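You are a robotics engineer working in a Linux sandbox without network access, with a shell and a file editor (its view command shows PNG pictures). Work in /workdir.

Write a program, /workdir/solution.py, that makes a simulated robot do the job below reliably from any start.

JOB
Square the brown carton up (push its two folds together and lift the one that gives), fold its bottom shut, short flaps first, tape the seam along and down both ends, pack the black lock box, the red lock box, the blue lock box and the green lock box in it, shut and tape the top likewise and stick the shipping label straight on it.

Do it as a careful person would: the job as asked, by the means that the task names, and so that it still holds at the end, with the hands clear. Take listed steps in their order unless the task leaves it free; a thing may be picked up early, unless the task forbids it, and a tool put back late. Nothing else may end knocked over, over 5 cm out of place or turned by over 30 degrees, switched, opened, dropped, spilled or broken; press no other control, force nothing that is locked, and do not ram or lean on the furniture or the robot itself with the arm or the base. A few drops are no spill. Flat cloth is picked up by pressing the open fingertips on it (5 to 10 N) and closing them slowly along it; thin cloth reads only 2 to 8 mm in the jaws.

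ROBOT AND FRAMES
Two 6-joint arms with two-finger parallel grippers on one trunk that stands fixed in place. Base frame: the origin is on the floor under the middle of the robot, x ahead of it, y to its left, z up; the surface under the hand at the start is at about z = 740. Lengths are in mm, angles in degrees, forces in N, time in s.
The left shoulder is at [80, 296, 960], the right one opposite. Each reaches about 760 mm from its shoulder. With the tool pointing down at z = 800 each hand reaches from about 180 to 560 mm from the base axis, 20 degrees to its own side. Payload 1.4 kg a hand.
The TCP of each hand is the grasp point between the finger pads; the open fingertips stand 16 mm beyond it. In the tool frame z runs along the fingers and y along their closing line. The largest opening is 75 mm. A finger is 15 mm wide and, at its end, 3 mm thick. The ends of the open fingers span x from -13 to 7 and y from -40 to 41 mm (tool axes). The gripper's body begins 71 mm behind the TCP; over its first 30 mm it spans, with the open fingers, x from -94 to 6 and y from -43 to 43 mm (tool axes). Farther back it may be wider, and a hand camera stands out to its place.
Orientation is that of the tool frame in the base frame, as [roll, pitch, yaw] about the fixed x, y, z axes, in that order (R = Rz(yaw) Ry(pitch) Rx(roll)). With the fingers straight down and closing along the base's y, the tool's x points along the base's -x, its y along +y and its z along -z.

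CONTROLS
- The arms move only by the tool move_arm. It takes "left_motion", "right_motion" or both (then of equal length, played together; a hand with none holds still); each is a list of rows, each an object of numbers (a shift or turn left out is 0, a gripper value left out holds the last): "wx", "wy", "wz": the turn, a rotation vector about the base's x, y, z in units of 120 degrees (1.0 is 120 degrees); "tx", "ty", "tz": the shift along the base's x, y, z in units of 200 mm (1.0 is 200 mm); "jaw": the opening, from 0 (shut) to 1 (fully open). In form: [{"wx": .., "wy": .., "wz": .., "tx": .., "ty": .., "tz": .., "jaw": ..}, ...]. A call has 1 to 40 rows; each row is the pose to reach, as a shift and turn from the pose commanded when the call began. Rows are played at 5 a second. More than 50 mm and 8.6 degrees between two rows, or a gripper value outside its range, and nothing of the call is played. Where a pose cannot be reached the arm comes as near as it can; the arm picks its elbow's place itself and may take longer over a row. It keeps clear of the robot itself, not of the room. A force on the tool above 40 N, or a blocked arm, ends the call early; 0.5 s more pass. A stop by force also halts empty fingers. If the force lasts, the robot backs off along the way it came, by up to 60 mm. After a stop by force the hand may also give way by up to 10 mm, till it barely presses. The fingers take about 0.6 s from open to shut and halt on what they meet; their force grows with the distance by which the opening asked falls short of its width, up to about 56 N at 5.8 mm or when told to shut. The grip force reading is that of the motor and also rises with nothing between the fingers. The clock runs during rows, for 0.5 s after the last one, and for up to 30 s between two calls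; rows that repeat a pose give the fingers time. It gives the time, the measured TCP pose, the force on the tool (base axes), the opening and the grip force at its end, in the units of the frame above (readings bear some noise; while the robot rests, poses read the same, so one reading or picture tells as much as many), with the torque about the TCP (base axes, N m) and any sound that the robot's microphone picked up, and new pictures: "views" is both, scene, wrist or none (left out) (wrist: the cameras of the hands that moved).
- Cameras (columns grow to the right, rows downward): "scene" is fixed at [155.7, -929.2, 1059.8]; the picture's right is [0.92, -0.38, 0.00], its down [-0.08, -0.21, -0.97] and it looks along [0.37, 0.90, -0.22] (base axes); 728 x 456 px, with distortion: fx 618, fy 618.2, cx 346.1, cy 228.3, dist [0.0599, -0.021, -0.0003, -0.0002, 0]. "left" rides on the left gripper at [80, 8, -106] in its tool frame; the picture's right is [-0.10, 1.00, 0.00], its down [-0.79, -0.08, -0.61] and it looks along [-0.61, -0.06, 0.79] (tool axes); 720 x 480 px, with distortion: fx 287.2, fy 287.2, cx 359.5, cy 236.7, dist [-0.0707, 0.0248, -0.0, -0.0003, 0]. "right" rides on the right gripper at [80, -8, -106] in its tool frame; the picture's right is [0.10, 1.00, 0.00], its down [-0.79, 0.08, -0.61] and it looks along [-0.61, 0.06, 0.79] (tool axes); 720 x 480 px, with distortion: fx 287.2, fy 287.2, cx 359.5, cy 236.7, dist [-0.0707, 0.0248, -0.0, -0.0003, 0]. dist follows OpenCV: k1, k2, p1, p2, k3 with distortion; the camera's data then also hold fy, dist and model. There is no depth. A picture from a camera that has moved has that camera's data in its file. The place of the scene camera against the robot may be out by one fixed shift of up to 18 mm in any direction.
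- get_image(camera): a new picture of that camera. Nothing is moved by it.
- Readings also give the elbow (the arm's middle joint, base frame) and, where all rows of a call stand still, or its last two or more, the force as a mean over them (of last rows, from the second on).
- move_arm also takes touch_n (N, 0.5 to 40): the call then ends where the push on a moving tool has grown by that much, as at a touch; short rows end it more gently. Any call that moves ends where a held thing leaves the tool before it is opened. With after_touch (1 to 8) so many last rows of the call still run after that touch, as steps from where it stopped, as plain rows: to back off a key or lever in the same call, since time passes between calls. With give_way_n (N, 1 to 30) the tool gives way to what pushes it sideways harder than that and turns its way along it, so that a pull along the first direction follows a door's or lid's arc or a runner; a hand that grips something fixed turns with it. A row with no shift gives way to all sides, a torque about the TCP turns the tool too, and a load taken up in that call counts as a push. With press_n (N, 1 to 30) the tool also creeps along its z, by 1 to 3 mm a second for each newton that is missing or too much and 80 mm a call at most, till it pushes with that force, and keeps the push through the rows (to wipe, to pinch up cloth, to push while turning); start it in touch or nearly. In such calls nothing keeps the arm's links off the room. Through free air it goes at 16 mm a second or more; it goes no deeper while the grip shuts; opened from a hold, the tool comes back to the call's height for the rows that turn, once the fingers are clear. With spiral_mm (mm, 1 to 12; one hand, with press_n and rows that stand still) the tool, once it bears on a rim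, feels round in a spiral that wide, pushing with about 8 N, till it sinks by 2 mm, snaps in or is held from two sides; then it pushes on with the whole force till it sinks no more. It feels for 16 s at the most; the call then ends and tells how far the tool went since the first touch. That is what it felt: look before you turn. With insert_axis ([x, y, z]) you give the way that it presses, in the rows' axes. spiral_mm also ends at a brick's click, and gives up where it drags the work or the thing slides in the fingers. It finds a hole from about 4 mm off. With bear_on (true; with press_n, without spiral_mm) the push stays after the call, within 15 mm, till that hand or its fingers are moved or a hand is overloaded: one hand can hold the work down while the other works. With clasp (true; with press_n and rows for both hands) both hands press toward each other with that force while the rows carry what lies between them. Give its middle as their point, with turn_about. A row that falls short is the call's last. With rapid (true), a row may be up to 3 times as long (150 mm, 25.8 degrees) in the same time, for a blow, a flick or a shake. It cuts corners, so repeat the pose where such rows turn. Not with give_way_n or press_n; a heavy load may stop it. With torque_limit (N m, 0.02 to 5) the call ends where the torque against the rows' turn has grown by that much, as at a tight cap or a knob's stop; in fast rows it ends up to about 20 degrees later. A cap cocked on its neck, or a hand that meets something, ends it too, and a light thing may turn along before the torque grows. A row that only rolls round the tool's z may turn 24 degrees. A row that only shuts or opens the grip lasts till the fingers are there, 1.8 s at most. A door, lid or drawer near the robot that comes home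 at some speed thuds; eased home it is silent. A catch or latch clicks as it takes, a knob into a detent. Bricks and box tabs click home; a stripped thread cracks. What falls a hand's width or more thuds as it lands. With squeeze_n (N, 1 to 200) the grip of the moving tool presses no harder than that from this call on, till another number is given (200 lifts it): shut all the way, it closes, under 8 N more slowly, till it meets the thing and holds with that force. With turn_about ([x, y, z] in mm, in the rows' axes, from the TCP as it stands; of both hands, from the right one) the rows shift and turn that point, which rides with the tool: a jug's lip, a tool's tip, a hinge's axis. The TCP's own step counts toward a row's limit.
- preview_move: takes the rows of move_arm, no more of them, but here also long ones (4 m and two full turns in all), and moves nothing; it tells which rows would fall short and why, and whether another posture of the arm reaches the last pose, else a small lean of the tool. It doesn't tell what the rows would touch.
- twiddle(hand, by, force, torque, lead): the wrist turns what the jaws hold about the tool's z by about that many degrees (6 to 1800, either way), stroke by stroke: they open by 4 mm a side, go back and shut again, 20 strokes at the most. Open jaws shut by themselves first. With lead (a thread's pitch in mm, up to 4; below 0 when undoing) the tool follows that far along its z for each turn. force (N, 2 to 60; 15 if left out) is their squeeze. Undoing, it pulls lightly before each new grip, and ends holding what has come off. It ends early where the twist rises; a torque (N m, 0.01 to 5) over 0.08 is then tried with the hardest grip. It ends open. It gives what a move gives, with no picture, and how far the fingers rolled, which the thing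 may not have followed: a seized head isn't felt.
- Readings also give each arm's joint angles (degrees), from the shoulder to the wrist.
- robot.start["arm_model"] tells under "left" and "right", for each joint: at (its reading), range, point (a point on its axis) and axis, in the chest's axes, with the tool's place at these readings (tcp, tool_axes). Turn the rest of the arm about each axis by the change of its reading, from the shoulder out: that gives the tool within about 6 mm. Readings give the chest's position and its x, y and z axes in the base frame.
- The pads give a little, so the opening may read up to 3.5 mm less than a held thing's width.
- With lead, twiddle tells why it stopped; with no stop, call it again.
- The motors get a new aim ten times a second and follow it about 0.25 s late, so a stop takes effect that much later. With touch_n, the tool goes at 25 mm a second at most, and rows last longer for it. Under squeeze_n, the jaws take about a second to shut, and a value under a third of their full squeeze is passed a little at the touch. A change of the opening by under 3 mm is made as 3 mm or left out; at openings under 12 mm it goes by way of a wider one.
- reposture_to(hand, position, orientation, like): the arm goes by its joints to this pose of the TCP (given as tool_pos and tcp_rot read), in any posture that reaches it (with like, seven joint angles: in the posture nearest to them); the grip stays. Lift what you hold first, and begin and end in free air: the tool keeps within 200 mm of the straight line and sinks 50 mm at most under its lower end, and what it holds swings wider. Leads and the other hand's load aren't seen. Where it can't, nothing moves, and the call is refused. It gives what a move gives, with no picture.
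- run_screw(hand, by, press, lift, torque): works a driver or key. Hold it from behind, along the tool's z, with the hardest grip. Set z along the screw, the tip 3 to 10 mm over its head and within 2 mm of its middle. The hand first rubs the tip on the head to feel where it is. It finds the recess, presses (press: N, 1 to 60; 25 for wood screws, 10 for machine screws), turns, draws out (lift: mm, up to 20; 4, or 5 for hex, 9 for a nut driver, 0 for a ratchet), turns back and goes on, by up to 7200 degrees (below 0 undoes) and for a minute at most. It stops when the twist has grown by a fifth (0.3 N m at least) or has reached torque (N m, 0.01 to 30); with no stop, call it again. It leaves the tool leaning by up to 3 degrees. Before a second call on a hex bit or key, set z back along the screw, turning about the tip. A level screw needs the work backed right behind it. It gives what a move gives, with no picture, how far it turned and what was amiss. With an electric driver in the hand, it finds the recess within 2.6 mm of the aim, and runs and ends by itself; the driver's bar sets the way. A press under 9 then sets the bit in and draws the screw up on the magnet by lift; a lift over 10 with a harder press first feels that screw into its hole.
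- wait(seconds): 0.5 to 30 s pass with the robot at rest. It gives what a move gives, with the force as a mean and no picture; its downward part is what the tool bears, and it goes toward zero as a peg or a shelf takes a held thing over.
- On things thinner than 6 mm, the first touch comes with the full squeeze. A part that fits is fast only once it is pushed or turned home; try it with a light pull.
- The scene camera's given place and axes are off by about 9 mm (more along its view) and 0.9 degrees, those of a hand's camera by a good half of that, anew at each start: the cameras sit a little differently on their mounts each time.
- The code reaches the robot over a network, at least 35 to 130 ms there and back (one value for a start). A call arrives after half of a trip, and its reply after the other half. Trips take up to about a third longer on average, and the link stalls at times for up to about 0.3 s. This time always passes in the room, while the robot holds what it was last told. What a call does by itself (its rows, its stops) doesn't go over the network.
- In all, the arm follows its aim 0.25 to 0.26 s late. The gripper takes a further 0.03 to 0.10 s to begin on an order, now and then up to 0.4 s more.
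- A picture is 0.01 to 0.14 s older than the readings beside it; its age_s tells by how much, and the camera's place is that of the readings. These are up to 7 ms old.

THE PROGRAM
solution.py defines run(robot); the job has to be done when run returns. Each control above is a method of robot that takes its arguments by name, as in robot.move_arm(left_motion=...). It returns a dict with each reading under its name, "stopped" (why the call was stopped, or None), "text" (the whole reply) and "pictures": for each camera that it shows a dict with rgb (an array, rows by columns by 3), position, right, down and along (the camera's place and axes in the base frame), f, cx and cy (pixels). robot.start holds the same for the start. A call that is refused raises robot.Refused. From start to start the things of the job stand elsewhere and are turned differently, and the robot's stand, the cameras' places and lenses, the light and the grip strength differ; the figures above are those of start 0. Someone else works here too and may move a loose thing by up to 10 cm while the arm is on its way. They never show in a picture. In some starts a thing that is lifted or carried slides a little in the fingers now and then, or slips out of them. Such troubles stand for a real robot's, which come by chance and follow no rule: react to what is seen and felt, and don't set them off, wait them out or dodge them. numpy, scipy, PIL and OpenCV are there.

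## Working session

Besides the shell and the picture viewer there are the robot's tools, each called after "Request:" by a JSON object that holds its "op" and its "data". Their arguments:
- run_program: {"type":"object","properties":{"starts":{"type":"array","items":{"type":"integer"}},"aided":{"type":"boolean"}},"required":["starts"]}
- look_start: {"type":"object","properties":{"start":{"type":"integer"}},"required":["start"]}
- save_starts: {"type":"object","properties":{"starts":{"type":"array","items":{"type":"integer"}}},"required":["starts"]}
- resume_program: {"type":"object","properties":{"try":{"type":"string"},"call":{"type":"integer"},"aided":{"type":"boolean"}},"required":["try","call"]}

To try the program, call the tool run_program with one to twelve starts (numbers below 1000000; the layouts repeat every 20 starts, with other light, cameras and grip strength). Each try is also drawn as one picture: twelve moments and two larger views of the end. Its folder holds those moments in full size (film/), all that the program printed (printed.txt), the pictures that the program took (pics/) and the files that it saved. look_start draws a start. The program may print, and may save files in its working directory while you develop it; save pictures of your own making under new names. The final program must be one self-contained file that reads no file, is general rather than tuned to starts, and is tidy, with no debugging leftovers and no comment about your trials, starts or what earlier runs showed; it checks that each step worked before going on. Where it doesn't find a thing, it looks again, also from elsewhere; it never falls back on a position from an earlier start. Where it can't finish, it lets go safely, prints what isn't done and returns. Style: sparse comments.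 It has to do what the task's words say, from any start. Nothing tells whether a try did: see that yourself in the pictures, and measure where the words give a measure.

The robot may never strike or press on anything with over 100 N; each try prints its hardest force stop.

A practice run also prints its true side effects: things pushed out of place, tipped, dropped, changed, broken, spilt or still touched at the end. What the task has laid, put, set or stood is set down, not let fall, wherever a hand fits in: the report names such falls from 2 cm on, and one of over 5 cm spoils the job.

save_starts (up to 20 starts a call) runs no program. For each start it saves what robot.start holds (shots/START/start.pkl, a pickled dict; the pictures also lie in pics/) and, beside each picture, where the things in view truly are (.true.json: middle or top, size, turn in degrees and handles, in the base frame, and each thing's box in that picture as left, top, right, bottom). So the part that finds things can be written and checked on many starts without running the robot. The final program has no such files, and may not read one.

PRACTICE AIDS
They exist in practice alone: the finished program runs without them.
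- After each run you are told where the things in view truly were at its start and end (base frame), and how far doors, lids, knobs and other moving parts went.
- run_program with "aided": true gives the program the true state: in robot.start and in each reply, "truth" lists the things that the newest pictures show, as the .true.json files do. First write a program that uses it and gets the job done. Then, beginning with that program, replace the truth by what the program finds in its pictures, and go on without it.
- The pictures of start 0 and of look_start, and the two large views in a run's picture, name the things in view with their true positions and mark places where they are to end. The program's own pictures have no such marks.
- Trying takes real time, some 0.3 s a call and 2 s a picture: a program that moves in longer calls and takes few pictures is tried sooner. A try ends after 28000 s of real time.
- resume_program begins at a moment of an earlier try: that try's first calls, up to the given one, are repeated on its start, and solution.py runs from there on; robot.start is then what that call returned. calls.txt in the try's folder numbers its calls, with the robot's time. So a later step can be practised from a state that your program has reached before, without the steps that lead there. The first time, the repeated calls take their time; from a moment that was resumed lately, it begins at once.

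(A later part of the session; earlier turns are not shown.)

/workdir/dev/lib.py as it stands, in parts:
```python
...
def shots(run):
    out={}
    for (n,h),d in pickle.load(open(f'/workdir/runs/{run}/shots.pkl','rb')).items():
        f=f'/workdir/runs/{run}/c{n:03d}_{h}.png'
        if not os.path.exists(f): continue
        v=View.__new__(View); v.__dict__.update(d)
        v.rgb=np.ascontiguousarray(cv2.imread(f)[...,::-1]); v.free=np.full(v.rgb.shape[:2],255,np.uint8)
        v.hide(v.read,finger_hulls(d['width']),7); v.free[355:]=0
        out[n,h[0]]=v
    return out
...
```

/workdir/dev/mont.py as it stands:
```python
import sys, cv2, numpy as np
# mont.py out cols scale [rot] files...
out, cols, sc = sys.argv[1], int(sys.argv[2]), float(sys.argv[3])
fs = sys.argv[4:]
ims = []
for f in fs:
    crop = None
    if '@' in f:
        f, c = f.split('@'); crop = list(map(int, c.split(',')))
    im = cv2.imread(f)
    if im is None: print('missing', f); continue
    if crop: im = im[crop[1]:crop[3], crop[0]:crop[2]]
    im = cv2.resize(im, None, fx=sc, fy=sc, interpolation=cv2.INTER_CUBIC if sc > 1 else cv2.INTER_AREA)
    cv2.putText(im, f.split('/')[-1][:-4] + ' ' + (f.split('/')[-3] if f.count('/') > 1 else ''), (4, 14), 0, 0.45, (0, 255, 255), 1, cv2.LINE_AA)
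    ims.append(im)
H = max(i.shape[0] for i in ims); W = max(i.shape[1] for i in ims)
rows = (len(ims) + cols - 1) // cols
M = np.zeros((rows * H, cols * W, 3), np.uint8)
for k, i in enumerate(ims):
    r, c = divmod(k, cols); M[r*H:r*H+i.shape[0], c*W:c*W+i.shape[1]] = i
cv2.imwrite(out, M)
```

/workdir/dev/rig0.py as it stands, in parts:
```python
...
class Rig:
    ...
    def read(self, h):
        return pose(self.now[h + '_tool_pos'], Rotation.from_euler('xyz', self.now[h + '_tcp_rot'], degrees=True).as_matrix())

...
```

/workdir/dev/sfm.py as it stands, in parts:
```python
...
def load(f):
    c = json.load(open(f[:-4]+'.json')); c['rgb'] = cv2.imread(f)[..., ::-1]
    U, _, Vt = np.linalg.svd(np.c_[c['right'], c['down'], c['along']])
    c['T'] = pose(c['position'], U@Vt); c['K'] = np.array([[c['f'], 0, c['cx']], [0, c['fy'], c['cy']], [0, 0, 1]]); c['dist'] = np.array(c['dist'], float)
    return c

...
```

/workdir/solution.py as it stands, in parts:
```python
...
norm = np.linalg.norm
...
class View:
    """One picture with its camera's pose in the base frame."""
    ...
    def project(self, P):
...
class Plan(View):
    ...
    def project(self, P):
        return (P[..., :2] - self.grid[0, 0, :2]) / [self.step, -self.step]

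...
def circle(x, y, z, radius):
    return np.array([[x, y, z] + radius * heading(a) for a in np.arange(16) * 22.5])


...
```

```bash
cd /workdir; cat dev/fold.py; P=runs/109_start360/pics; python3 dev/mont.py v/m.png 4 0.5 $P/097_left.png $P/097_right.png $P/110_left.png $P/110_right.png $P/111_left.png $P/111_right.png $P/125_left.png $P/125_right.png $P/126_left.png $P/126_right.png $P/135_left.png $P/135_right.png $P/138_left.png $P/138_right.png $P/142_left.png $P/146_left.png; sed -n 95,146p runs/109_start360/calls.txt | awk '{printf "%s:%s ", $1,$2}'
```

```text
SHORT_STEPS = np.array([-22, -22, 0, 20, 35, 50, 70, 90, 105, 118])
LONG_STEPS = np.array([-15, -15, 0, 15, 30, 44, 58, 74, 90])
PINCH_STEPS = np.array([0, 15, 27, 38, 45, 52])
HOLD_STEPS, HOLD_WIDTH = np.array([10, 10, 28, 45, 60, 75, 90]), 40
SPREAD = 70
FOOT = np.array([-52, 0, -16.5])
SHORT_SIDES = {'left': 90, 'right': 270}
SHORT_FLAPS = ('carton inside', 'carton flap 090', 'carton flap 270')


class FoldJob(GunJob):
    def set_flaps(self, *flaps):
        self.put_carton(self.carton, flaps, self.below)

    def flap_ways(self, side, angles, along, both=False):
        """Ways of pushing a flap through these angles with the shut fingertips, or both spread along it, and how good each is."""
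        inward, sideways, roll, change = combinations(np.arange(-40, 41, 10), [0] if both else np.arange(-45, 46, 15),
                                                      np.arange(0, 360, 180 if both else 30), [0, .5])
        lean = 1 - change[:, None] * np.clip(angles / angles[-1], 0, 1)
        R = turn(Y, inward[:, None] * lean) @ turn(X, sideways[:, None] * lean) @ (DOWN @ turn(Z, roll))[:, None]
        ways = self.on_flap(side, angles, along, self.carton[:3, :3] @ turn(Z, side) @ R)
        ways[:, 0, 2, 3] += 45
        self.info = np.c_[inward, sideways, roll, change]  # dev
        return ways, -np.abs(inward - 25 + angles[2]) / 6 - np.abs(sideways) / 15

    def foot_ways(self, side):
        """Ways of pressing both short flaps down with the long edge of the fingers, leaving room for one long flap."""
        lean, way_round, skew, x = combinations(np.arange(-40, 41, 10), [90, -90], [-20, -10, 0, 10, 20], [-10, -20, -30])
        R = turn(Y, lean) @ turn(Z, way_round + skew) @ DOWN @ turn(Y, 34)
        feet = self.carton @ pose(R=turn(Z, side)) @ tip_at(x[:, None] * X + (TALL / 2 - 8) * Z, R, FOOT)
        return shifted(feet[:, None], np.array([95, 45, 0, 0, 0, 0, 30, 95])[:, None] * Z), -np.abs(lean) / 10 - np.abs(skew) / 10

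    def pinch_ways(self, side):
        """Ways of taking a flap by a corner, turning it inward and letting it go."""
        end, y, swing, roll = combinations([1, -1], [70, 80, 90, 98], np.arange(30, 81, 10), [90, -90])
        grips = pose(np.c_[0 * y, end * y, 0 * y + 56], turn(X, -end * swing) @ DOWN @ turn(Z, roll))
        ways = self.carton @ flap_pose(side, np.maximum(np.r_[0, PINCH_STEPS, PINCH_STEPS[2]], min(self.flaps[side], 45))) @ grips[:, None]
        ways[:, [0, -1]] = ways[:, [0, -1]] @ pose(-65 * Z)
        self.pinfo = np.c_[end, y, swing, roll]  # dev
        return ways, -np.abs(y - 80) / 10

    def hold_ways(self, side):
        """Ways of pressing the last flap down and holding both, a finger on either side of the seam."""
        tilt, way_round, y = combinations(np.arange(20, 61, 5), [90, -90], [40, 50, 60, 70, 80])
        R = self.carton[:3, :3] @ turn(-X, tilt) @ turn(Z, way_round) @ DOWN
        tips = apply(self.carton @ flap_pose(side, HOLD_STEPS), [3.5, 0, 55]) - (HOLD_WIDTH / 2 + 1.5) * self.carton[:3, :3] @ heading(side)
        tips[0, 2] += 45
        self.hinfo = np.c_[tilt, way_round, y]  # dev
        return tip_at(tips + y[:, None, None] * self.carton[:3, 1], R[:, None], [0, 0, 15]), -np.abs(tilt - 45) / 10 - y / 3

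    def bear(self, side, angle, force):
        return -force * (self.carton @ flap_pose(side, angle))[:3, 0]

    def plan_short(self, folding):
        """The ways of these hands on their short flaps, and that of a hand with no flap left to its wall."""
        ways, ranks = {}, {}
        for h, side in SHORT_SIDES.items():
            ways[h], bonus = self.flap_ways(side, SHORT_STEPS, 0, h == 'left')
            if h not in folding:
                ways[h] = shifted(ways[h][:, np.minimum(np.arange(len(SHORT_STEPS)), 2)], -72 * Z)
            ranks[h] = self.ranked(h, ways[h], (*SHORT_FLAPS, f'carton wall {side}') if h not in folding else SHORT_FLAPS, SPREAD * (h == 'left'), bonus, count=60)
        score, i, j = self.pair(ways, ranks, (SPREAD, 0))
        if i is None:
            raise Failed('no room to fold the short flaps')
        print('short', folding, score, self.info[j])  # dev
        return {'left': ways['left'][i], 'right': ways['right'][j]}

    def flap_lag(self, h, side, angle):
        """By how many degrees the fingertips on a flap trail this angle."""
        x, y, z = apply(inv(self.carton @ flap_pose(side, angle)), apply(self.arms[h].now, [-1.5, 0, 12]))
        return np.degrees(np.arctan2(x - 6, z))

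    def push_short(self, h, ways):
        """One hand pushes its flap over, harder where that lags; the other bears against the opposite wall and feels where it is."""
        K, brace, side, force, k = self.carton, self.other(h), SHORT_SIDES[h], 5., 3
        for step in range(18):
            push = self.bear(side, SHORT_STEPS[k], force)
            self.go(**{h: self.carton @ inv(K) @ ways[h][k], brace.hand: ways[brace.hand][k]}, speed=45,
                    push={h: push, brace.hand: -push * [1, 1, 0]}, hold=1 + 15 * (k == len(SHORT_STEPS) - 1))
            self.put_carton(shifted(K, -(brace.lag @ K[:3, 1]) * K[:3, 1]), self.flaps.values(), self.below)
            lag = self.flap_lag(h, side, SHORT_STEPS[k])
            self.state(self.count, SHORT_STEPS[k], 'lag', round(lag), round(force, 1), (self.carton - K)[:3, 3], self.left.exerted(), self.right.exerted())  # dev
            force, k = np.clip(force + lag / 6, 2.5, 9), k + (lag < 9)
            if k == len(SHORT_STEPS):
                break
        return {hand: self.carton @ inv(K) @ way if hand == h else way for hand, way in ways.items()}, k - 1

    def fold_short(self, folding):
        """Both short flaps are pushed over at once, so that the forces cancel; spread fingers keep the walls square."""
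        for attempt in range(4):
            self.set_up()
            ways = self.plan_short(folding)
            at = lambda k: {h: ways[h][k] for h in HANDS}
            if self.arrive(at(0), self.find_carton, jaw={'left': SPREAD, 'right': 0}):
                break
        else:
            raise Failed('the carton does not stay in its place')
        self.go(**at(1), speed=80)
        self.go(**at(2), speed=40)
        if len(folding) == 1:
            ways, k = self.push_short(*folding, ways)
        else:
            for k, force in enumerate((4.5, 4.5, 4.5, 3.5, 2.5, 2.5, 2.5), 3):
                push = {h: self.bear(side, SHORT_STEPS[k], force) for h, side in SHORT_SIDES.items()}
                self.go(**at(k), speed=45, push=push, hold=1 + 15 * (k == len(SHORT_STEPS) - 1))
                self.state(self.count, SHORT_STEPS[k], self.left.exerted(), self.right.exerted())  # dev
        self.go(**at([k - 1, k - 2, max(k - 3, 1)]), speed=70, push={h: 0 * Z for h in HANDS})
        self.go(**{h: self.above(h, 60) if h in folding else ways[h][0] for h in HANDS})
        self.set_flaps(0, 70, 0, 70)
        self.inspect_carton(False)

    def plan_long(self):
        """The long flap that goes first, the left hand's way with it, and the right hand's way onto the short flaps."""
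        options, flaps = [], dict(self.flaps)
        for side in [side for side in (0, 180) if flaps[180 - side] < flaps[side] + 18]:
            (ways, bonus), (feet, ease) = self.pinch_ways(side), self.foot_ways(side)
            swept = [block(self.carton @ flap_pose(180 - side, a), [-2, -LONG / 2, 0], [2, LONG / 2, FLAP]) for a in range(10, 91, 10)]
            gap = np.min([block_gap(*self.left.balls(ways[:, 5], 4), *b) for b in swept], 0)
            ways, bonus = ways[gap > 3], (bonus + np.minimum(gap, 12) - 12)[gap > 3]
            self.pinfo = np.c_[self.pinfo, gap][gap > 3]  # dev
            self.set_flaps(-5, 98, -5, 98)
            ranks = {'left': self.ranked('left', ways, ('carton inside', f'carton flap {side:03}'), 4, bonus, most=6, count=80)}
            self.set_flaps(*np.roll([42, 90, -10, 90], side // 90))
            ranks['right'] = self.ranked('right', feet, SHORT_FLAPS, 0, ease, most=8, count=40)
            self.set_flaps(*flaps.values())
            score, i, j = self.pair({'right': feet, 'left': ways[:, [0, 1, 1, 2, 3, 4, 4, 4]]}, ranks)
            if i is not None:
                options.append((score, side, ways[i], feet[j]))
                print('   pinch', side, round(score, 1), self.pinfo[i], [round(s, 1) for s, k in ranks['left'] if k == i])  # dev
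        if not options:
            raise Failed('no room to fold the long flaps')
        print('long', [o[:2] for o in options])  # dev
        return max(options, key=lambda o: o[0])[1:]

    def fold_long(self):
        """The right hand keeps the short flaps down while the left turns a long one over them; then the last one follows."""
        for attempt in range(4):
            self.set_up()
            side, pinch, foot = self.plan_long()
            if self.arrive({'left': pinch[0], 'right': foot[0]}, self.find_carton, jaw={'right': 0, 'left': 30}):
                break
        else:
            raise Failed('the carton does not stay in its place')
        self.right.point = FOOT
        self.go(left=pinch[1], right=foot[1], speed=60)
        self.go(left=pinch[1], right=foot[2], speed=40, push={'right': -4 * Z}, jaw={'left': 0}, squeeze_n=40, hold=2)
        self.state(self.count, 'foot', self.right.exerted(), self.left.width)  # dev
        crease = inv(self.left.now) @ self.carton @ flap_pose(side, 0)
        crease[1, 3] = 0
        self.go(left=pinch[2:5], spin=20, push={'left': -3 * Z}, hold=1)
        if not 1 < self.left.width < 6:
            raise Failed('the first long flap is not in the fingers')
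        self.go(right=foot[-1], speed=80, push={'right': 0 * Z})
        self.right.point = TIP
        self.go(left=pinch[5], spin=20, hold=1)
        self.state(self.count, 'turned')  # dev
        self.set_flaps(*np.roll([45, 88, 0, 88], side // 90))
        self.follow_pinch(side, crease)
        way, hold = self.plan_last(side)
        self.push_last(side, way, pinch, crease)
        if not self.taped:
            self.draw_square(180 - side)
        self.go(left=pinch[4:2:-1], spin=25, push={'left': 0 * Z})
        self.stay('left', jaw={'left': 26}, hold=2)
        self.go(left=pinch[7], speed=60)
        self.state(self.count, 'let go')  # dev
        self.set_flaps(*np.roll([28, 90, 90, 90], side // 90))
        self.hold_shut(side, self.carton @ hold)
        self.go(right=self.above('right', 60), push={'right': 0 * Z})
        self.state(self.count, 'held', self.left.exerted())  # dev

    def plan_last(self, side):
        """In the carton's frame: the right fingertips' way on the flap opposite, and the left ones' way to hold both down."""
        other = 180 - side
        ways, bonus = zip(*[self.flap_ways(other, LONG_STEPS, y * (1 - other / 90)) for y in (-5, -20, -35)])
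        ways, bonus = np.concatenate(ways), np.concatenate([b - 2 * k for k, b in enumerate(bonus)])
        ranks = {'right': self.ranked('right', ways, SHORT_FLAPS + (f'carton flap {other:03}', f'carton wall {other}'), 0, bonus, False, 8, 120)}
        holds, bonus = self.hold_ways(side)
        ranks['left'] = self.ranked('left', holds, 'carton', HOLD_WIDTH, bonus)
        score, i, j = self.pair({'left': holds, 'right': ways[:, [-1] * len(HOLD_STEPS)]}, ranks, (HOLD_WIDTH, 0))
        if i is None:
            raise Failed('no room to fold the last flap')
        print('last', score, self.hinfo[i], self.info[j % len(self.info)], j // len(self.info))  # dev
        return inv(self.carton) @ ways[j], inv(self.carton) @ holds[i]

    def follow_pinch(self, side, crease):
        """Takes the carton's place from the crease of the flap in the left fingers."""
        C = self.left.now @ crease
        K = place([*C[:2, 3], bearing(C[:3, 1]) - 90 - side], self.carton[2, 3]) @ pose(-WIDE / 2 * heading(side))
        self.put_carton(K, self.flaps.values(), self.below)

    def push_last(self, side, way, pinch, crease):
        """The fingertips stay a little ahead of the flap. Where it lags they press harder, and the first flap is rocked to free it."""
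        last, force, k, stuck = 180 - side, 7., 3, 0
        self.travel(right=self.carton @ way[0])
        self.go(right=self.carton @ way[1], speed=80)
        self.go(right=self.carton @ way[2], speed=40)
        for step in range(16):
            push = self.bear(last, LONG_STEPS[k], force)
            self.go(left=pinch[(5, 5, 4, 6, 6, 4)[stuck % 6]], right=self.carton @ way[k], speed=45, spin=20,
                    push={'right': push, 'left': -push * [1, 1, 0] - 3 * Z}, hold=1)
            self.follow_pinch(side, crease)
            lag = self.flap_lag('right', last, LONG_STEPS[k])
            self.state(self.count, LONG_STEPS[k], 'lag', round(lag), round(force, 1), placing(self.carton), self.left.exerted(), self.right.exerted())  # dev
            force = np.clip(force + lag / 6, 6, 11)
            k, stuck = (k + 1, 0) if lag < 8 else (k, stuck + 1)
            if k == len(way):
                return self.stay('right', push={'right': -10 * Z})
        raise Failed('the last flap does not fold')

    def draw_square(self, side):
        """The fingertips on the last flap draw its wall along until the corners are square."""
        skew = np.radians(np.clip(self.shear + .5, -1.8, 1.8)) * WIDE * (side / 90 - 1)
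        along = np.sign(skew) * self.carton[:3, 1]
        before = (self.right.tip - self.left.tip) @ along
        for step in range(6 * (abs(skew) > 1)):
            self.go(right=shifted(self.right.goal, 4 * along), rows=2, hold=1)
            self.state(self.count, 'draw', round(skew, 1), round((self.right.tip - self.left.tip) @ along - before, 1))  # dev
            if (self.right.tip - self.left.tip) @ along - before > abs(skew):
                break

    def hold_shut(self, side, way):
        self.travel(left=way[0], jaw={'left': HOLD_WIDTH})
        self.go(left=way[1:3], speed=60)
        for k, force in enumerate((3.5, 6, 6.5), 3):
            self.go(left=way[k], speed=45, push={'left': self.bear(side, HOLD_STEPS[k], force)})
            self.state(self.count, self.left.exerted())  # dev
        self.go(left=way[-1], speed=30, push={'left': -15 * Z}, hold=2)

    def press_shut(self):
        """Presses both long flaps down where they have been folded before."""
        width = np.clip(WIDE + 30 - 2 * FLAP * np.sin(np.radians(min(self.flaps[0], self.flaps[180]))), HOLD_WIDTH, 75)
        ways, bonus = self.hold_ways(0)
        ways = shifted(ways[:, -1:], np.array([75, 35, 0])[:, None] * Z)
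        found = self.ranked('left', ways, 'carton', width, bonus)
        if not found:
            raise Failed('the carton is out of reach')
        way = ways[found[0][1]]
        self.travel(left=way[0], jaw={'left': width})
        self.go(left=way[1], speed=40, push={'left': -4 * Z})
        self.go(left=way[2], speed=30, push={'left': -15 * Z}, hold=2)

    def fold(self):
        """Ends with the left hand holding the upper end shut."""
        if min(self.flaps[0], self.flaps[180]) > 42:
            self.press_shut()
        else:
            for attempt in range(3):
                folding = [h for h, side in SHORT_SIDES.items() if self.flaps[side] < 52]
                if folding and max(self.flaps[0], self.flaps[180]) < 20:
                    self.fold_short(folding)
            self.fold_long()
        self.set_flaps(*SHUT)
        self.find_carton(hands=('right',))
        if not self.shut:
            raise Failed('the flaps are not down')
95:279.5 96:280.8 97:282.0 98:284.4 99:294.2 100:296.1 101:298.4 102:300.0 103:301.1 104:304.3 105:305.4 106:308.9 107:314.3 108:322.4 109:326.3 110:335.2 111:336.6 112:340.4 113:342.1 114:346.2 115:348.0 116:352.3 117:361.5 118:362.9 119:366.9 120:368.5 121:372.7 122:374.4 123:379.4 124:389.6 125:391.0 126:394.4 127:396.1 128:399.0 129:400.8 130:404.6 131:411.4 132:413.3 133:415.7 134:417.2 135:418.4 136:421.5 137:422.7 138:426.0 139:430.2 140:438.5 141:442.5 142:451.4 143:452.7 144:457.0 145:458.7 146:462.8 
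```

View /workdir/v/m.png

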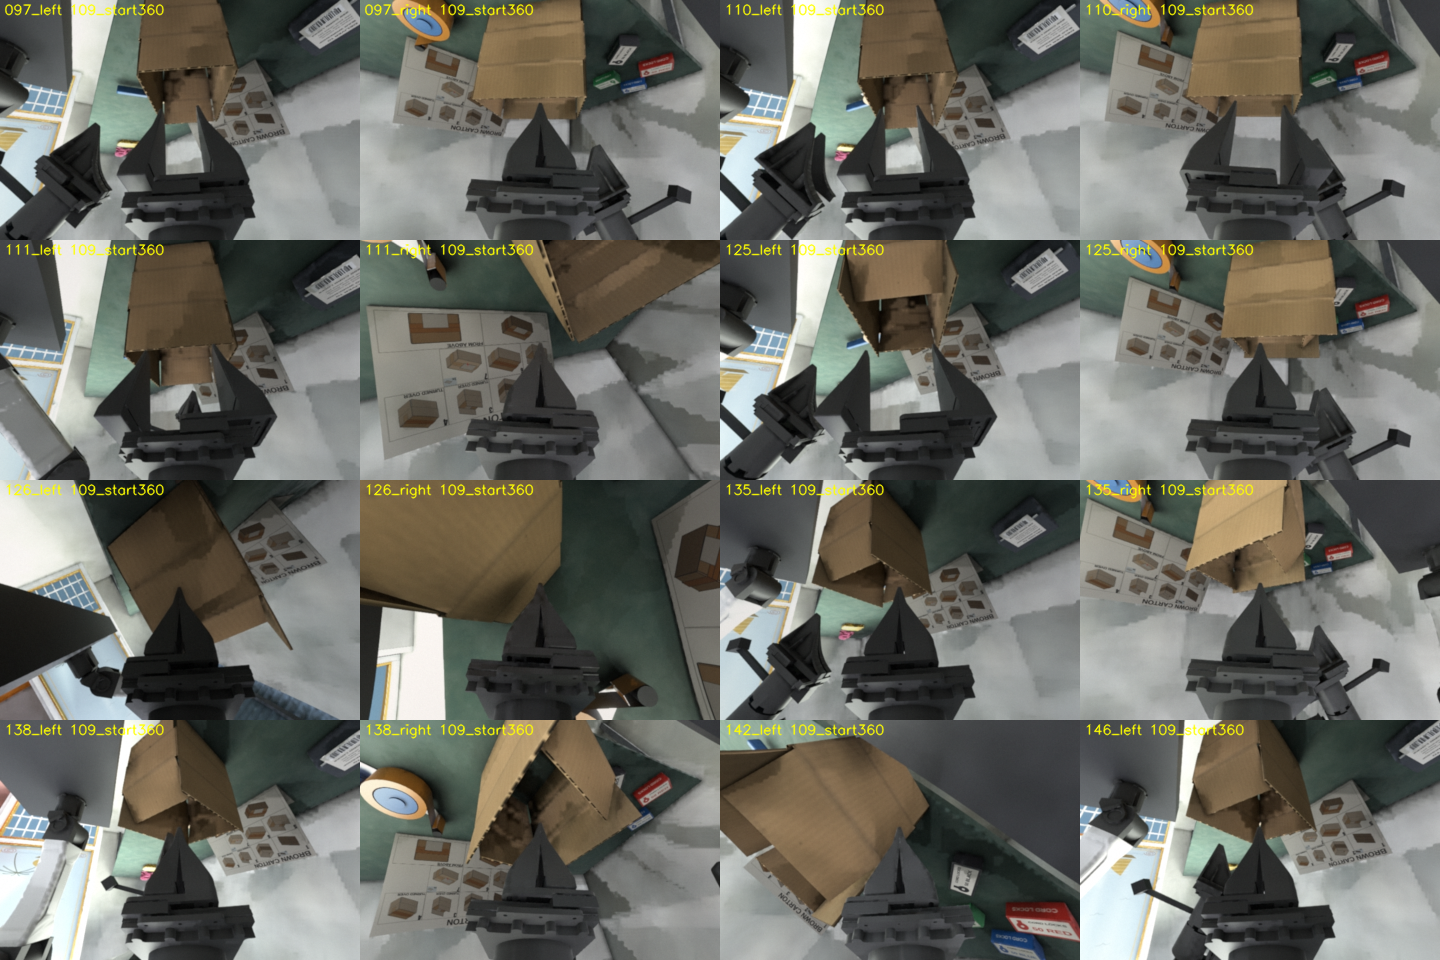

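```bash
cd /workdir; cat dev/dry.py; cat dev/e50.py dev/e63.py; cat dev/build.sh; sed -n 1,201p dev/rig.py; ls runs/108_start348/pics | grep png | tr '\n' ' ' | cut -c1-1200
```

```text
# dry run against a perfect robot and perfect sight: dry.py run call [experiment code]
import os, sys
os.makedirs('/tmp/dry%d' % os.getpid(), exist_ok=True); os.chdir('/tmp/dry%d' % os.getpid())
open('out.txt','w').close()
exec(open('/workdir/solution.py').read())
src, n0 = sys.argv[1], int(sys.argv[2])
class Fake:
    Refused = Exception
    def __init__(s):
        l = [l for l in pickle.load(open(f'/workdir/runs/{src}/log2.pkl','rb')) if l['n']==n0][0]; s.start = dict(l['reply']); s.r = dict(s.start)
    def move_arm(s, **a):
        r = dict(s.r); r.pop('pictures', None); r['truth'] = []
        for h in HANDS:
            if h+'_motion' in a:
                T = fk(h, g.arms[h].q)
                r[h+'_tool_pos'] = list(T[:3,3]); r[h+'_tcp_rot'] = list(Rotation.from_matrix(T[:3,:3]).as_euler('xyz', degrees=True))
                n = len(a[h+'_motion']); j = a[h+'_motion'][-1].get('jaw')
                if j is not None: r[h+'_gripper_width'] = 75*j or {20: 55, 200: 22, 15: 22}.get(a.get('squeeze_n'), 3 * ('squeeze_n' in a))
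                if j == 0 and a.get('squeeze_n') == 200 and n > 8: r[h+'_gripper_width'] = 0
        r['time'] = round(r['time']+n*.2+.6,1); r['stopped']=None; r['heard']='rip' if g.carrying=='gun' else None
        s.r = r
        return r
class V:
    T = pose(); hide = lambda *a: 0; hand = 'right'
Seeing.seen = lambda s, *a: [V()]
def _find(self, name, target, spot, views=(), hands=HANDS, far=330., wide=None):
    if not views: self.watch(target, hands, far)
    if name == 'carton':
        K = self.carton; return np.array([*K[:2, 3], bearing(K[:3, 1]) - 90, 0, *self.flaps.values()])
    if name == 'label' and self.carrying: return pose()
    if name == 'label' and self.labelled: return placing(self.label_place())
    if name == "tape gun": return self.gun
    if name == 'flat carton': return placing(self.flat), 1, 1000, 11
    return placing({'flat carton': self.flat, 'tape gun': self.gun, 'label': self.label}.get(name, self.boxes.get(name.split()[0])))
Seeing.find = _find
Shape.fit = lambda s, v, p: (np.array(p, float), 1, 1000 - abs(p[3]))
Shape.carried = lambda s, v, F, *a: (F, 1, 1000)
Shape.fits = []
Rig.wall_angle = lambda s: 0
Shape.spot = lambda s, v, p, *a: np.array(p, float); View.hide = Rig.show_packed = Rig.show_label = Rig.state = Rig.against = Rig.show_box = Rig.show_gun = Rig.frame = Rig.survey = lambda *a: None
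Rig.find_carton = Seeing.find_carton; Rig.inspect_carton = lambda s, *a: s.find_carton(); Shape.stays = lambda *a: True
_lf = Job.lift_fold; Job.lift_fold = lambda s, *a: setattr(s, 'ajar', True) or _lf(s, *a)
g = Rig(Fake()).resume(src)
g.__dict__.setdefault('home', g.gun); g.__dict__.pop('seen', 0)
try: exec(sys.argv[3]) if len(sys.argv) > 3 else main(g)
except Failed as e: print('FAILED', e)
except Exception as e:
    import traceback; print(traceback.format_exc()[-900:])
_print(''.join(l for l in open('out.txt') if l[0] != '#')[-int(os.environ.get('N', 6000)):], 'end', g.reply['time'], round(time.process_time()), flush=True)
os._exit(0)


SRC = (None, None)


def main(g):
    g.do()


SRC = (None, None)


def main(g):
    g.do(0, 3)
#!/bin/bash
cd /workdir/dev; cat core.py vision.py sight.py space.py motion.py find.py boxes.py job.py gun.py fold.py pack.py label.py main.py rig.py "$@" > ../solution.py; python3 -m py_compile ../solution.py


import pickle, time, copy, threading, os
np.set_printoptions(precision=1, suppress=True, linewidth=200, legacy='1.25')
_out = open('out.txt', 'a', buffering=1)
_print = print
LIMIT = [1500]


def _watch():
    while time.process_time() < LIMIT[0]:
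        time.sleep(5)
    _print('watchdog', flush=True)
    os._exit(3)


threading.Thread(target=_watch, daemon=True).start()


def print(*a, **k):
    _print(*a, file=_out)


class Dev:
    """Logging and resuming."""
    quiet = False

    def resume(self, src=None, cal=None):
        self.log, self.shots = [], {}
        if src and os.path.exists(f'/workdir/runs/{src}/log2.pkl'):
            self.log = [l for l in pickle.load(open(f'/workdir/runs/{src}/log2.pkl', 'rb')) if l['reply']['time'] <= self.reply['time'] + .01]
            for h in HANDS:
                self.arms[h].__dict__.update(copy.deepcopy(self.log[-1]['arms'][h]))
            self.__dict__.update(copy.deepcopy(self.log[-1].get('memo', {})))
            self.count = self.log[-1]['n']
        elif src:
            old = [l for l in pickle.load(open(f'/workdir/runs/{src}/log.pkl', 'rb')) if l[2]['time'] <= self.reply['time'] + .01]
            self.count = old[-1][0]
            for h in HANDS:
                arm = self.arms[h]
                arm.aim = old[-1][1][h]
                arm.lead = ik(h, arm.aim)[0] - arm.q
        else:
            self.count = 0
        if cal:
            for h, p in pickle.load(open(f'/workdir/dev/{cal}.pkl', 'rb')).items():
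                self.arms[h].par = p
        Body.take(self, self.reply)
        self.blocks.update(FURNITURE)
        self.__dict__.setdefault('known', {}).update({t['name']: t for t in self.reply.get('truth', [])})
        self.t0 = time.time()
        print('resumed', self.count, self.reply['time'])
        return self

    def take(self, reply):
        before = {h: self.arms[h].read for h in HANDS}
        Body.take(self, reply)
        self.count += 1
        for t in reply.get('truth', []):
            was = self.__dict__.setdefault('known', {}).get(t['name'])
            if was and 'pivot' not in t and 'inside' not in t['name'] and norm(np.subtract(t['centre'], was['centre'])) > 9 and not any(s in t['name'] for s in (str(self.carrying), 'label' * (self.left.load is not None) or '?')):
                print('   MOVED', self.count, t['name'], np.subtract(t['centre'], was['centre']), round(wrap(t.get('yaw', 0) - was.get('yaw', 0))), t.get('tilt'))
        self.__dict__.setdefault('known', {}).update({t['name']: t for t in reply.get('truth', [])})
        extra = [k + ': ' + str(v) for k, v in reply.items() if v and not any(s in k for s in (
            'tool_pos', 'tcp_rot', 'force', 'torque', 'width', 'joint', 'elbow', 'chest', 'text', 'time', 'truth', 'pictures'))]
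        s = f"#{self.count} t={reply['time']} ({time.time() - self.t0:.0f})"
        for h, a in self.arms.items():
            if apart(before[h], a.read)[0] > .25 or np.any(a.push):
                p = apply(a.now, a.point)
                s += f" | {h[0]} {p} err {p - apply(a.goal, a.point)} F {a.exerted()} w {a.width}"
        if not self.quiet or extra:
            print(s, *extra)
        memo = {k: v for k, v in self.__dict__.items() if k in getattr(self, 'MEMO', ())}
        self.log.append({'n': self.count, 'arms': {h: copy.deepcopy(a.__dict__) for h, a in self.arms.items()}, 'memo': copy.deepcopy(memo),
                         'reply': {k: v for k, v in reply.items() if k not in ('pictures', 'text')}})
        for h in reply.get('pictures') or {}:
            if h in HANDS:
                self.shots[self.count, h] = {k: v for k, v in self.view(h).__dict__.items() if k not in ('rgb', 'free')} | {'width': self.arms[h].width}
                cv2.imwrite(f'c{self.count:03d}_{h}.png', reply['pictures'][h]['rgb'][..., 2::-1])
            else:
                cv2.imwrite(f'c{self.count:03d}_{h}.png', reply['pictures'][h]['rgb'][..., 2::-1])

    def save(self):
        pickle.dump(self.log, open('log2.pkl', 'wb'))
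        pickle.dump(self.shots, open('shots.pkl', 'wb'))

    def truth(self):
        return {t['name'].replace('brown carton ', ''): t for t in self.reply.get('truth', [])}

    def carton_true(self, end='bottom'):
        T, P, Q = self.truth(), [], []
        s = 1 if end == 'bottom' else -1
        for n, t in T.items():
            w = n.split()
            if n == 'brown carton':
                P.append([-76.5, 0, 0]); Q.append(t['centre'])
            elif 'pivot' in t and w[0] in ('front', 'back', 'left', 'right'):
                c = {'front': [-76.5, 0, 46], 'back': [76.5, 0, 46], 'left': [0, 111.5, 42], 'right': [0, -111.5, 42]}[w[0]]
                P.append([c[0], c[1], c[2] * {'wall': 0, 'bottom': 1, 'top': -1}[w[1]]]); Q.append(t['centre' if w[1] == 'wall' else 'pivot'])
        if len(P) < 3:
            return None
        P, Q = np.array(P, float) * [s, 1, s], np.array(Q, float)
        R = Rotation.align_vectors(Q - Q.mean(0), P - P.mean(0))[0].as_matrix()
        return pose(Q.mean(0) - R @ P.mean(0), R)

    def state(self, *a):
        T, K = self.truth(), self.carton_true()
        print('    ', *a, K is not None and f"K {K[:3, 3]} yaw {bearing(K[:3, 1]) - 90:.1f}" + (f" z {K[:3, 2].round(2).tolist()}" if abs(K[2, 2]) < .9995 else ''),
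              *[''.join(w[0] for w in k.split()[:2]) + '=' + str(round(t['now'])) for k, t in sorted(T.items()) if 'now' in t and (abs(t['now']) > 2.5 and k not in ('back wall', 'left wall'))])


class Rig(Dev, Packer):
    MEMO = ("seam", "bias", "trim", "end", "grip", "flaps", "below", 'carton', 'blocks', 'gun', 'boxes', 'label', 'notes', 'start', 'known', 'top', 'flat', 'shear',
            'leaflet', 'home', 'work', 'gauge', 'rest', 'todo', 'packed', 'zone', 'carrying', 'gun_used', 'stage', 'seat', 'sounds', 'labelled', 'taped', 'ajar')
    ajar = False
    first, last = 0, 99

    def do(self, first=0, last=99):
        self.first, self.last, self.quiet = first, last, True
        self.taped = max(self.taped, (first > 4) + (first > 7))
        self.work_through()

    def survey(self):
        super().survey()
        self.frame()
        self.stay('left', 'right')

    def frame(self):
        """Turn and shift from the true frame into the calibrated one, from the things as first found."""
        P, Q = [], []
        for n, F in [(c + ' lock box', B) for c, B in self.boxes.items()] + [('shipping label', self.label), ('brown carton', self.flat), ('blue tape gun', self.gun)]:
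            if n in self.known:
                P.append([*self.known[n]['centre'][:2], 0]); Q.append([*F[:2, 3], 0])
        P, Q = np.array(P), np.array(Q)
        R = turn(Z, rotvec(Rotation.align_vectors(Q - Q.mean(0), P - P.mean(0))[0].as_matrix())[2] * 0 + np.degrees(np.arctan2(np.cross(P - P.mean(0), Q - Q.mean(0))[:, 2].sum(), ((P - P.mean(0)) * (Q - Q.mean(0))).sum())))
        self.gauge = pose(Q.mean(0) - R @ P.mean(0), R)
        print('gauge', round(bearing(R[:, 0]), 2), (Q - P).mean(0)[:2], 'left over', np.abs(apply(self.gauge, P) - Q).max())

    def against(self, name, F, shape, offset=0, period=360):
        t = {t['name']: t for t in self.reply.get('truth', [])}.get(name)
        fits = [(round(f[1], 2), round(f[2])) for f in getattr(shape, 'fits', [])]
        e = t and placing(F) - placing(self.gauge @ place([*t['centre'][:2], t['yaw'] + offset]))
        print('  found', self.count, name, placing(F), fits, 'err', t and np.r_[e[:2], wrap(e[2], period)], (t or {}).get('tilt') or '')

    def find_flat(self, *a, **k):
        r = super().find_flat(*a, **k); self.against('brown carton', self.flat, FLAT_CARTON, 90); return r

    def find_gun(self, *a, **k):
        r = super().find_gun(*a, **k); 'gauge' in self.__dict__ and self.against('blue tape gun', self.gun, GUN_PLATE if self.overturned else GUN); return r

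    def find_box(self, c, *a, **k):
        r = super().find_box(c, *a, **k); self.against(c + ' lock box', self.boxes[c], BOX_TOP, 0, 180); return r

    def find_carton(self, *a, **k):
        r = super().find_carton(*a, **k)
        K, C = self.carton_true('top' if self.below < FLAP else 'bottom'), self.carton
        K = K is not None and self.gauge @ K
        print('  found', self.count, 'carton', C[:3, 3], round(bearing(C[:3, 1]) - 90, 1), 'shear', round(self.shear, 1), np.array(list(self.flaps.values())).round(),
              [(round(f[1], 2), round(f[2])) for f in self.shape.fits], 'err', K is not False and np.r_[(C - K)[:3, 3], wrap(bearing(C[:3, 1]) - bearing(K[:3, 1]), 180)])
        self.state()
        return r

    def show_box(self, h, colour):
        t = self.truth().get(colour + ' lock box')
        B = self.arms[h].now @ inv(self.grip)
        print('   box', self.count, colour, self.arms[h].width, t and ('err', apply(B, 18 * Z) - apply(self.gauge, t['centre']), round(wrap(bearing(B[:3, 0]) - t['yaw'] - bearing(self.gauge[:3, 0]), 180), 1), t['tilt']), 'F', self.arms[h].exerted())

    def show_gun(self, held=True):
        t = self.truth().get('blue tape gun')
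        if not held:
            return print('   flip', self.count, self.right.now[:3, 3], self.right.width, self.reply['right_finger_force'], t and (t['centre'], t['yaw'], t['tilt'], t['foot_top_z']), self.right.exerted())
        F = self.right.now @ inv(self.grip)
        print('   gun', self.count, self.right.width, t and ('err', apply(F, 29 * Z) - apply(self.gauge, t['centre']), round(wrap(bearing(F[:3, 0]) - t['yaw'] - bearing(self.gauge[:3, 0])), 1), t['tilt']), 'F', self.right.exerted())

    def show_label(self):
        t, G = self.truth().get('shipping label'), self.label_place()
        print('   label', self.count, self.left.width, t and (apply(inv(G) @ self.gauge, t['centre']), round(wrap(t['yaw'] + bearing(self.gauge[:3, 0]) - bearing(G[:3, 0]), 180), 1), t['tilt'], np.array(t['foot_top_z']) - G[2, 3]), 'F', self.left.exerted() @ G[:3, :3])

    def show_packed(self):
        K, T = self.carton_true('top'), self.truth()
        at = lambda K, F: np.r_[(inv(K) @ F)[:2, 3], wrap(bearing((inv(K) @ F)[:3, 0]) - 90, 180)]
        K = K is not None and (K if K[:3, 0] @ self.carton[:3, 0] > 0 else K @ pose(R=turn(Z, 180)))
        for c in self.packed:
            t = T.get(c + ' lock box')
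            print('   packed', c, at(self.carton, self.boxes[c]), 'true', t and K is not False and (at(K, place([*t['centre'][:2], t['yaw']])), t['centre'][2], t['tilt']))

    def wall_angle(self):
        return 180 - self.truth()['back wall']['now']


def run(robot):
    g = Rig(robot).resume(*SRC)
    try:
        main(g)
    except Failed as e:
        print('FAILED', e)
    except Exception:
        import traceback
        print(traceback.format_exc())
    finally:
        g.save()
000_left.png 000_right.png 000_scene.png 001_left.png 001_right.png 002_left.png 002_right.png 003_left.png 003_right.png 005_left.png 005_right.png 006_left.png 006_right.png 007_left.png 007_right.png 009_left.png 009_right.png 010_left.png 010_right.png 012_left.png 012_right.png 013_left.png 013_right.png 014_left.png 014_right.png 016_left.png 016_right.png 017_left.png 017_right.png 019_left.png 019_right.png 020_left.png 020_right.png 022_right.png 024_right.png 029_left.png 033_left.png 045_left.png 045_right.png 048_left.png 052_left.png 054_left.png 059_left.png 060_left.png 060_right.png 072_left.png 072_right.png 073_left.png 073_right.png 084_left.png 084_right.png 085_left.png 085_right.png 096_left.png 096_right.png 097_left.png 097_right.png 108_left.png 108_right.png 109_left.png 109_right.png 119_left.png 119_right.png 121_left.png 121_right.png 131_left.png 131_right.png 132_left.png 132_right.png 142_left.png 142_right.png 144_left.png 144_right.png 154_left.png 154_right.png 155_left.png 155_right.png 165_left.png 165_right.png 166_left.png 166_right.png 176_left.png 176_right.png 177_left.png 177_right.png 187_left.png 187_right.png 188_left.png 188_right.png 
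```

```bash
cd /workdir; cat > /tmp/plat.py <<'E'
import pickle,sys
exec(open('/workdir/dev/bak109/solution.py').read())
run='108_start348'
S=pickle.load(open(f'/workdir/runs/{run}/shots.pkl','rb'))
ims=[]
cand=[]
for (n,h),d in S.items():
    if n<22: continue
    v=View.__new__(View); v.__dict__.update(d)
    E=np.array([[163,y,912] for y in np.linspace(-420,420,43)])
    u=v.project(E); ok=((u>[0,0])&(u<[720,300])).all(1)
    cand.append((ok.sum()+15*(ok[0]+ok[-1]),n,h,v))
cand.sort(key=lambda c:-c[0]); last=[]
for s,n,h,v in cand:
    if any(norm(v.T-w.T)<60 for w in last): continue
    last.append(v)
    im=cv2.imread(f'/workdir/runs/{run}/c{n:03d}_{h}.png')
    for z,c in ((912,(0,255,255)),(890,(0,0,255)),(870,(255,0,0))):
        P=np.r_[[[x,-420,z] for x in np.linspace(-200,163,30)],[[163,y,z] for y in np.linspace(-420,420,85)],[[x,420,z] for x in np.linspace(163,-200,30)]]
        for u in v.project(P):
            cv2.circle(im,tuple(u.astype(int).tolist()),1,c,-1)
    cv2.putText(im,f'{n} {h} {v.T[:3,3].round()}',(5,470),0,.6,(0,255,255))
    ims.append(im)
    if len(ims)==6: break
while len(ims)<6: ims.append(ims[0]*0)
cv2.imwrite('/workdir/v/m.png',np.vstack([np.hstack(ims[i:i+2]) for i in (0,2,4)]))
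E
python3 /tmp/plat.py
```

```text
(no output)
```

View /workdir/v/m.png

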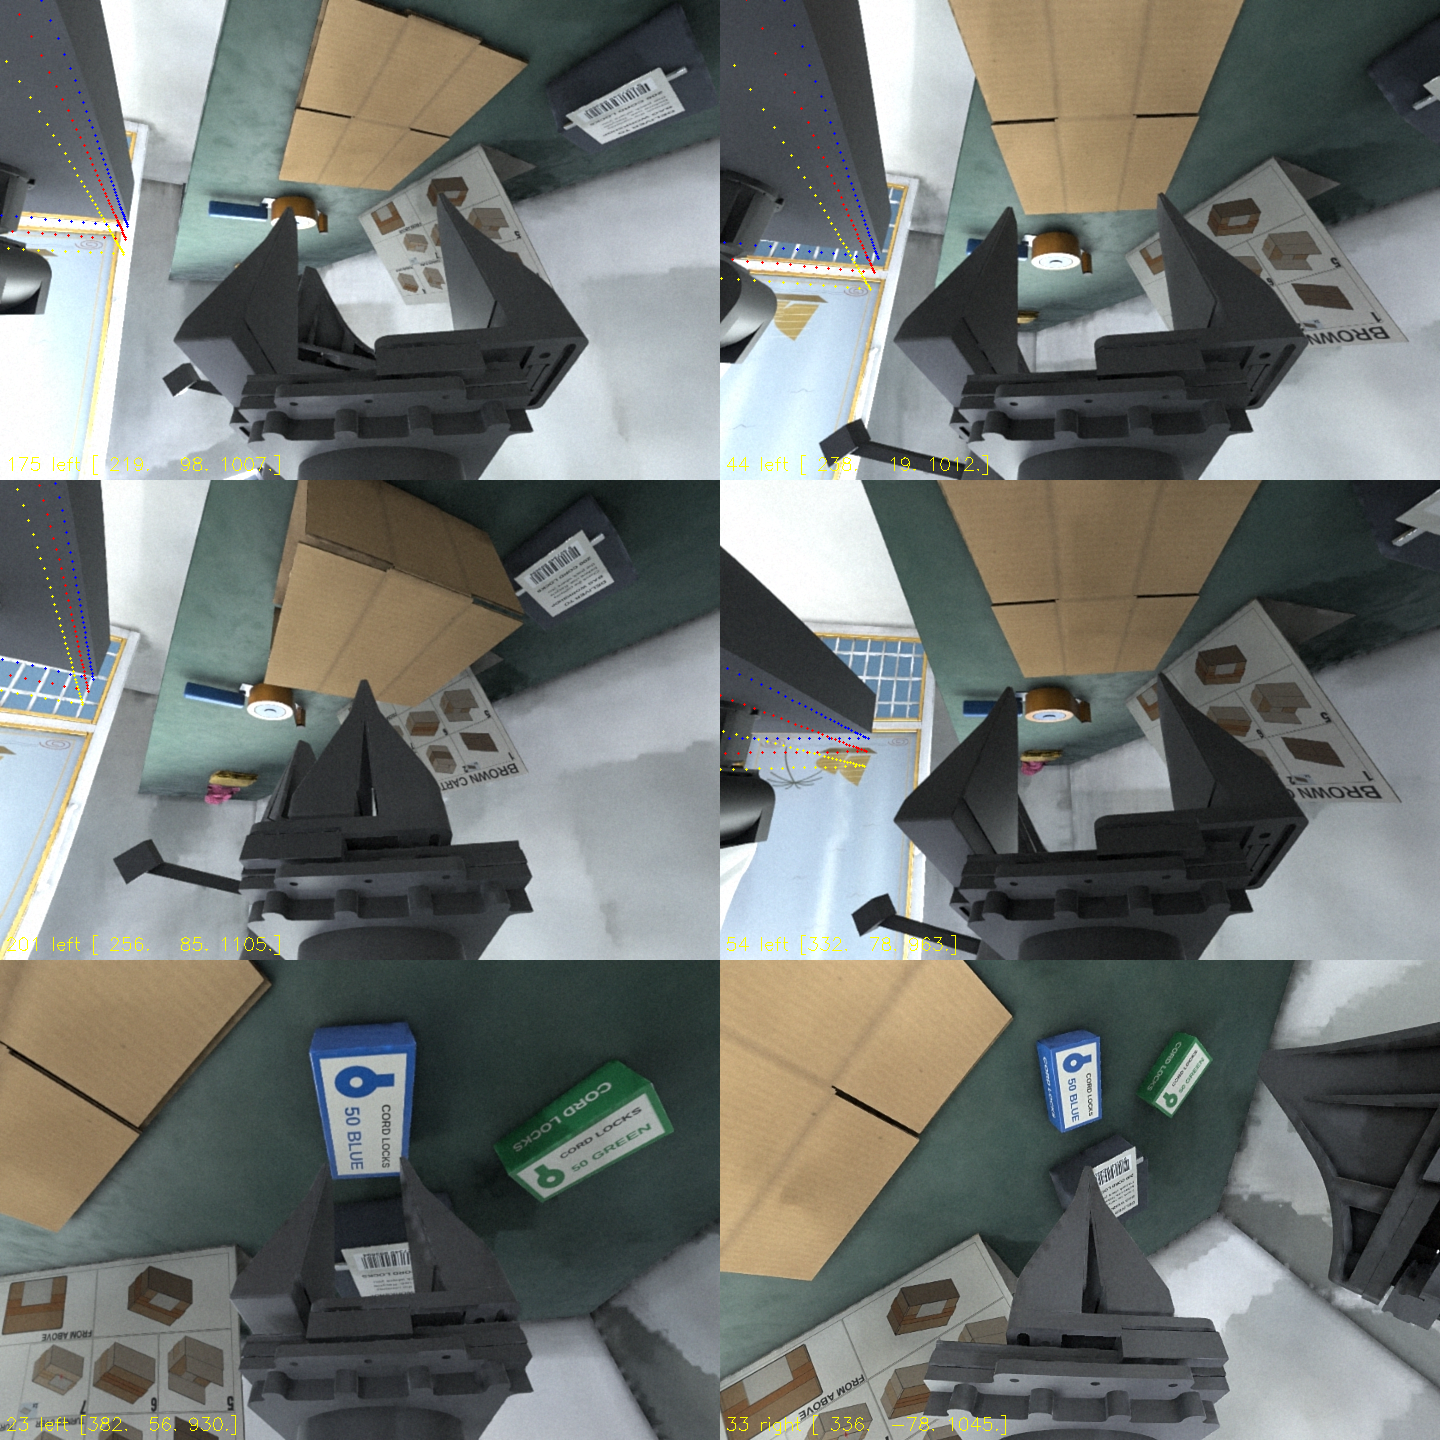

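```bash
cd /workdir; python3 - <<'E'
s=open('/tmp/plat.py').read()
s=s.replace("((912,(0,255,255)),(890,(0,0,255)),(870,(255,0,0)))","((860,(0,255,255)),(810,(0,0,255)))").replace("163","160")
s=s.replace("run='108_start348'\nS=pickle.load(open(f'/workdir/runs/{run}/shots.pkl','rb'))","import glob\nS={}\nfor f in sorted(glob.glob('/workdir/runs/10[0-8]*/shots.pkl')):\n    S.update({(f.split('/')[-2],)+k:d for k,d in pickle.load(open(f,'rb')).items()})")
s=s.replace("for (n,h),d in","for (run,n,h),d in").replace("cand.append((ok.sum()+15*(ok[0]+ok[-1]),n,h,v))","cand.append((ok.sum()+15*(ok[0]+ok[-1])+100*(h=='right' and ok[0] and ok[8] and v.T[1,3]<-200),n,h,v,run))").replace("for s,n,h,v in cand","for s,n,h,v,run in cand").replace("==6","==4").replace("<6:","<4:").replace("(0,2,4)","(0,2)")
open('/tmp/plat.py','w').write(s)
E
python3 /tmp/plat.py
```

```text
(no output)
```

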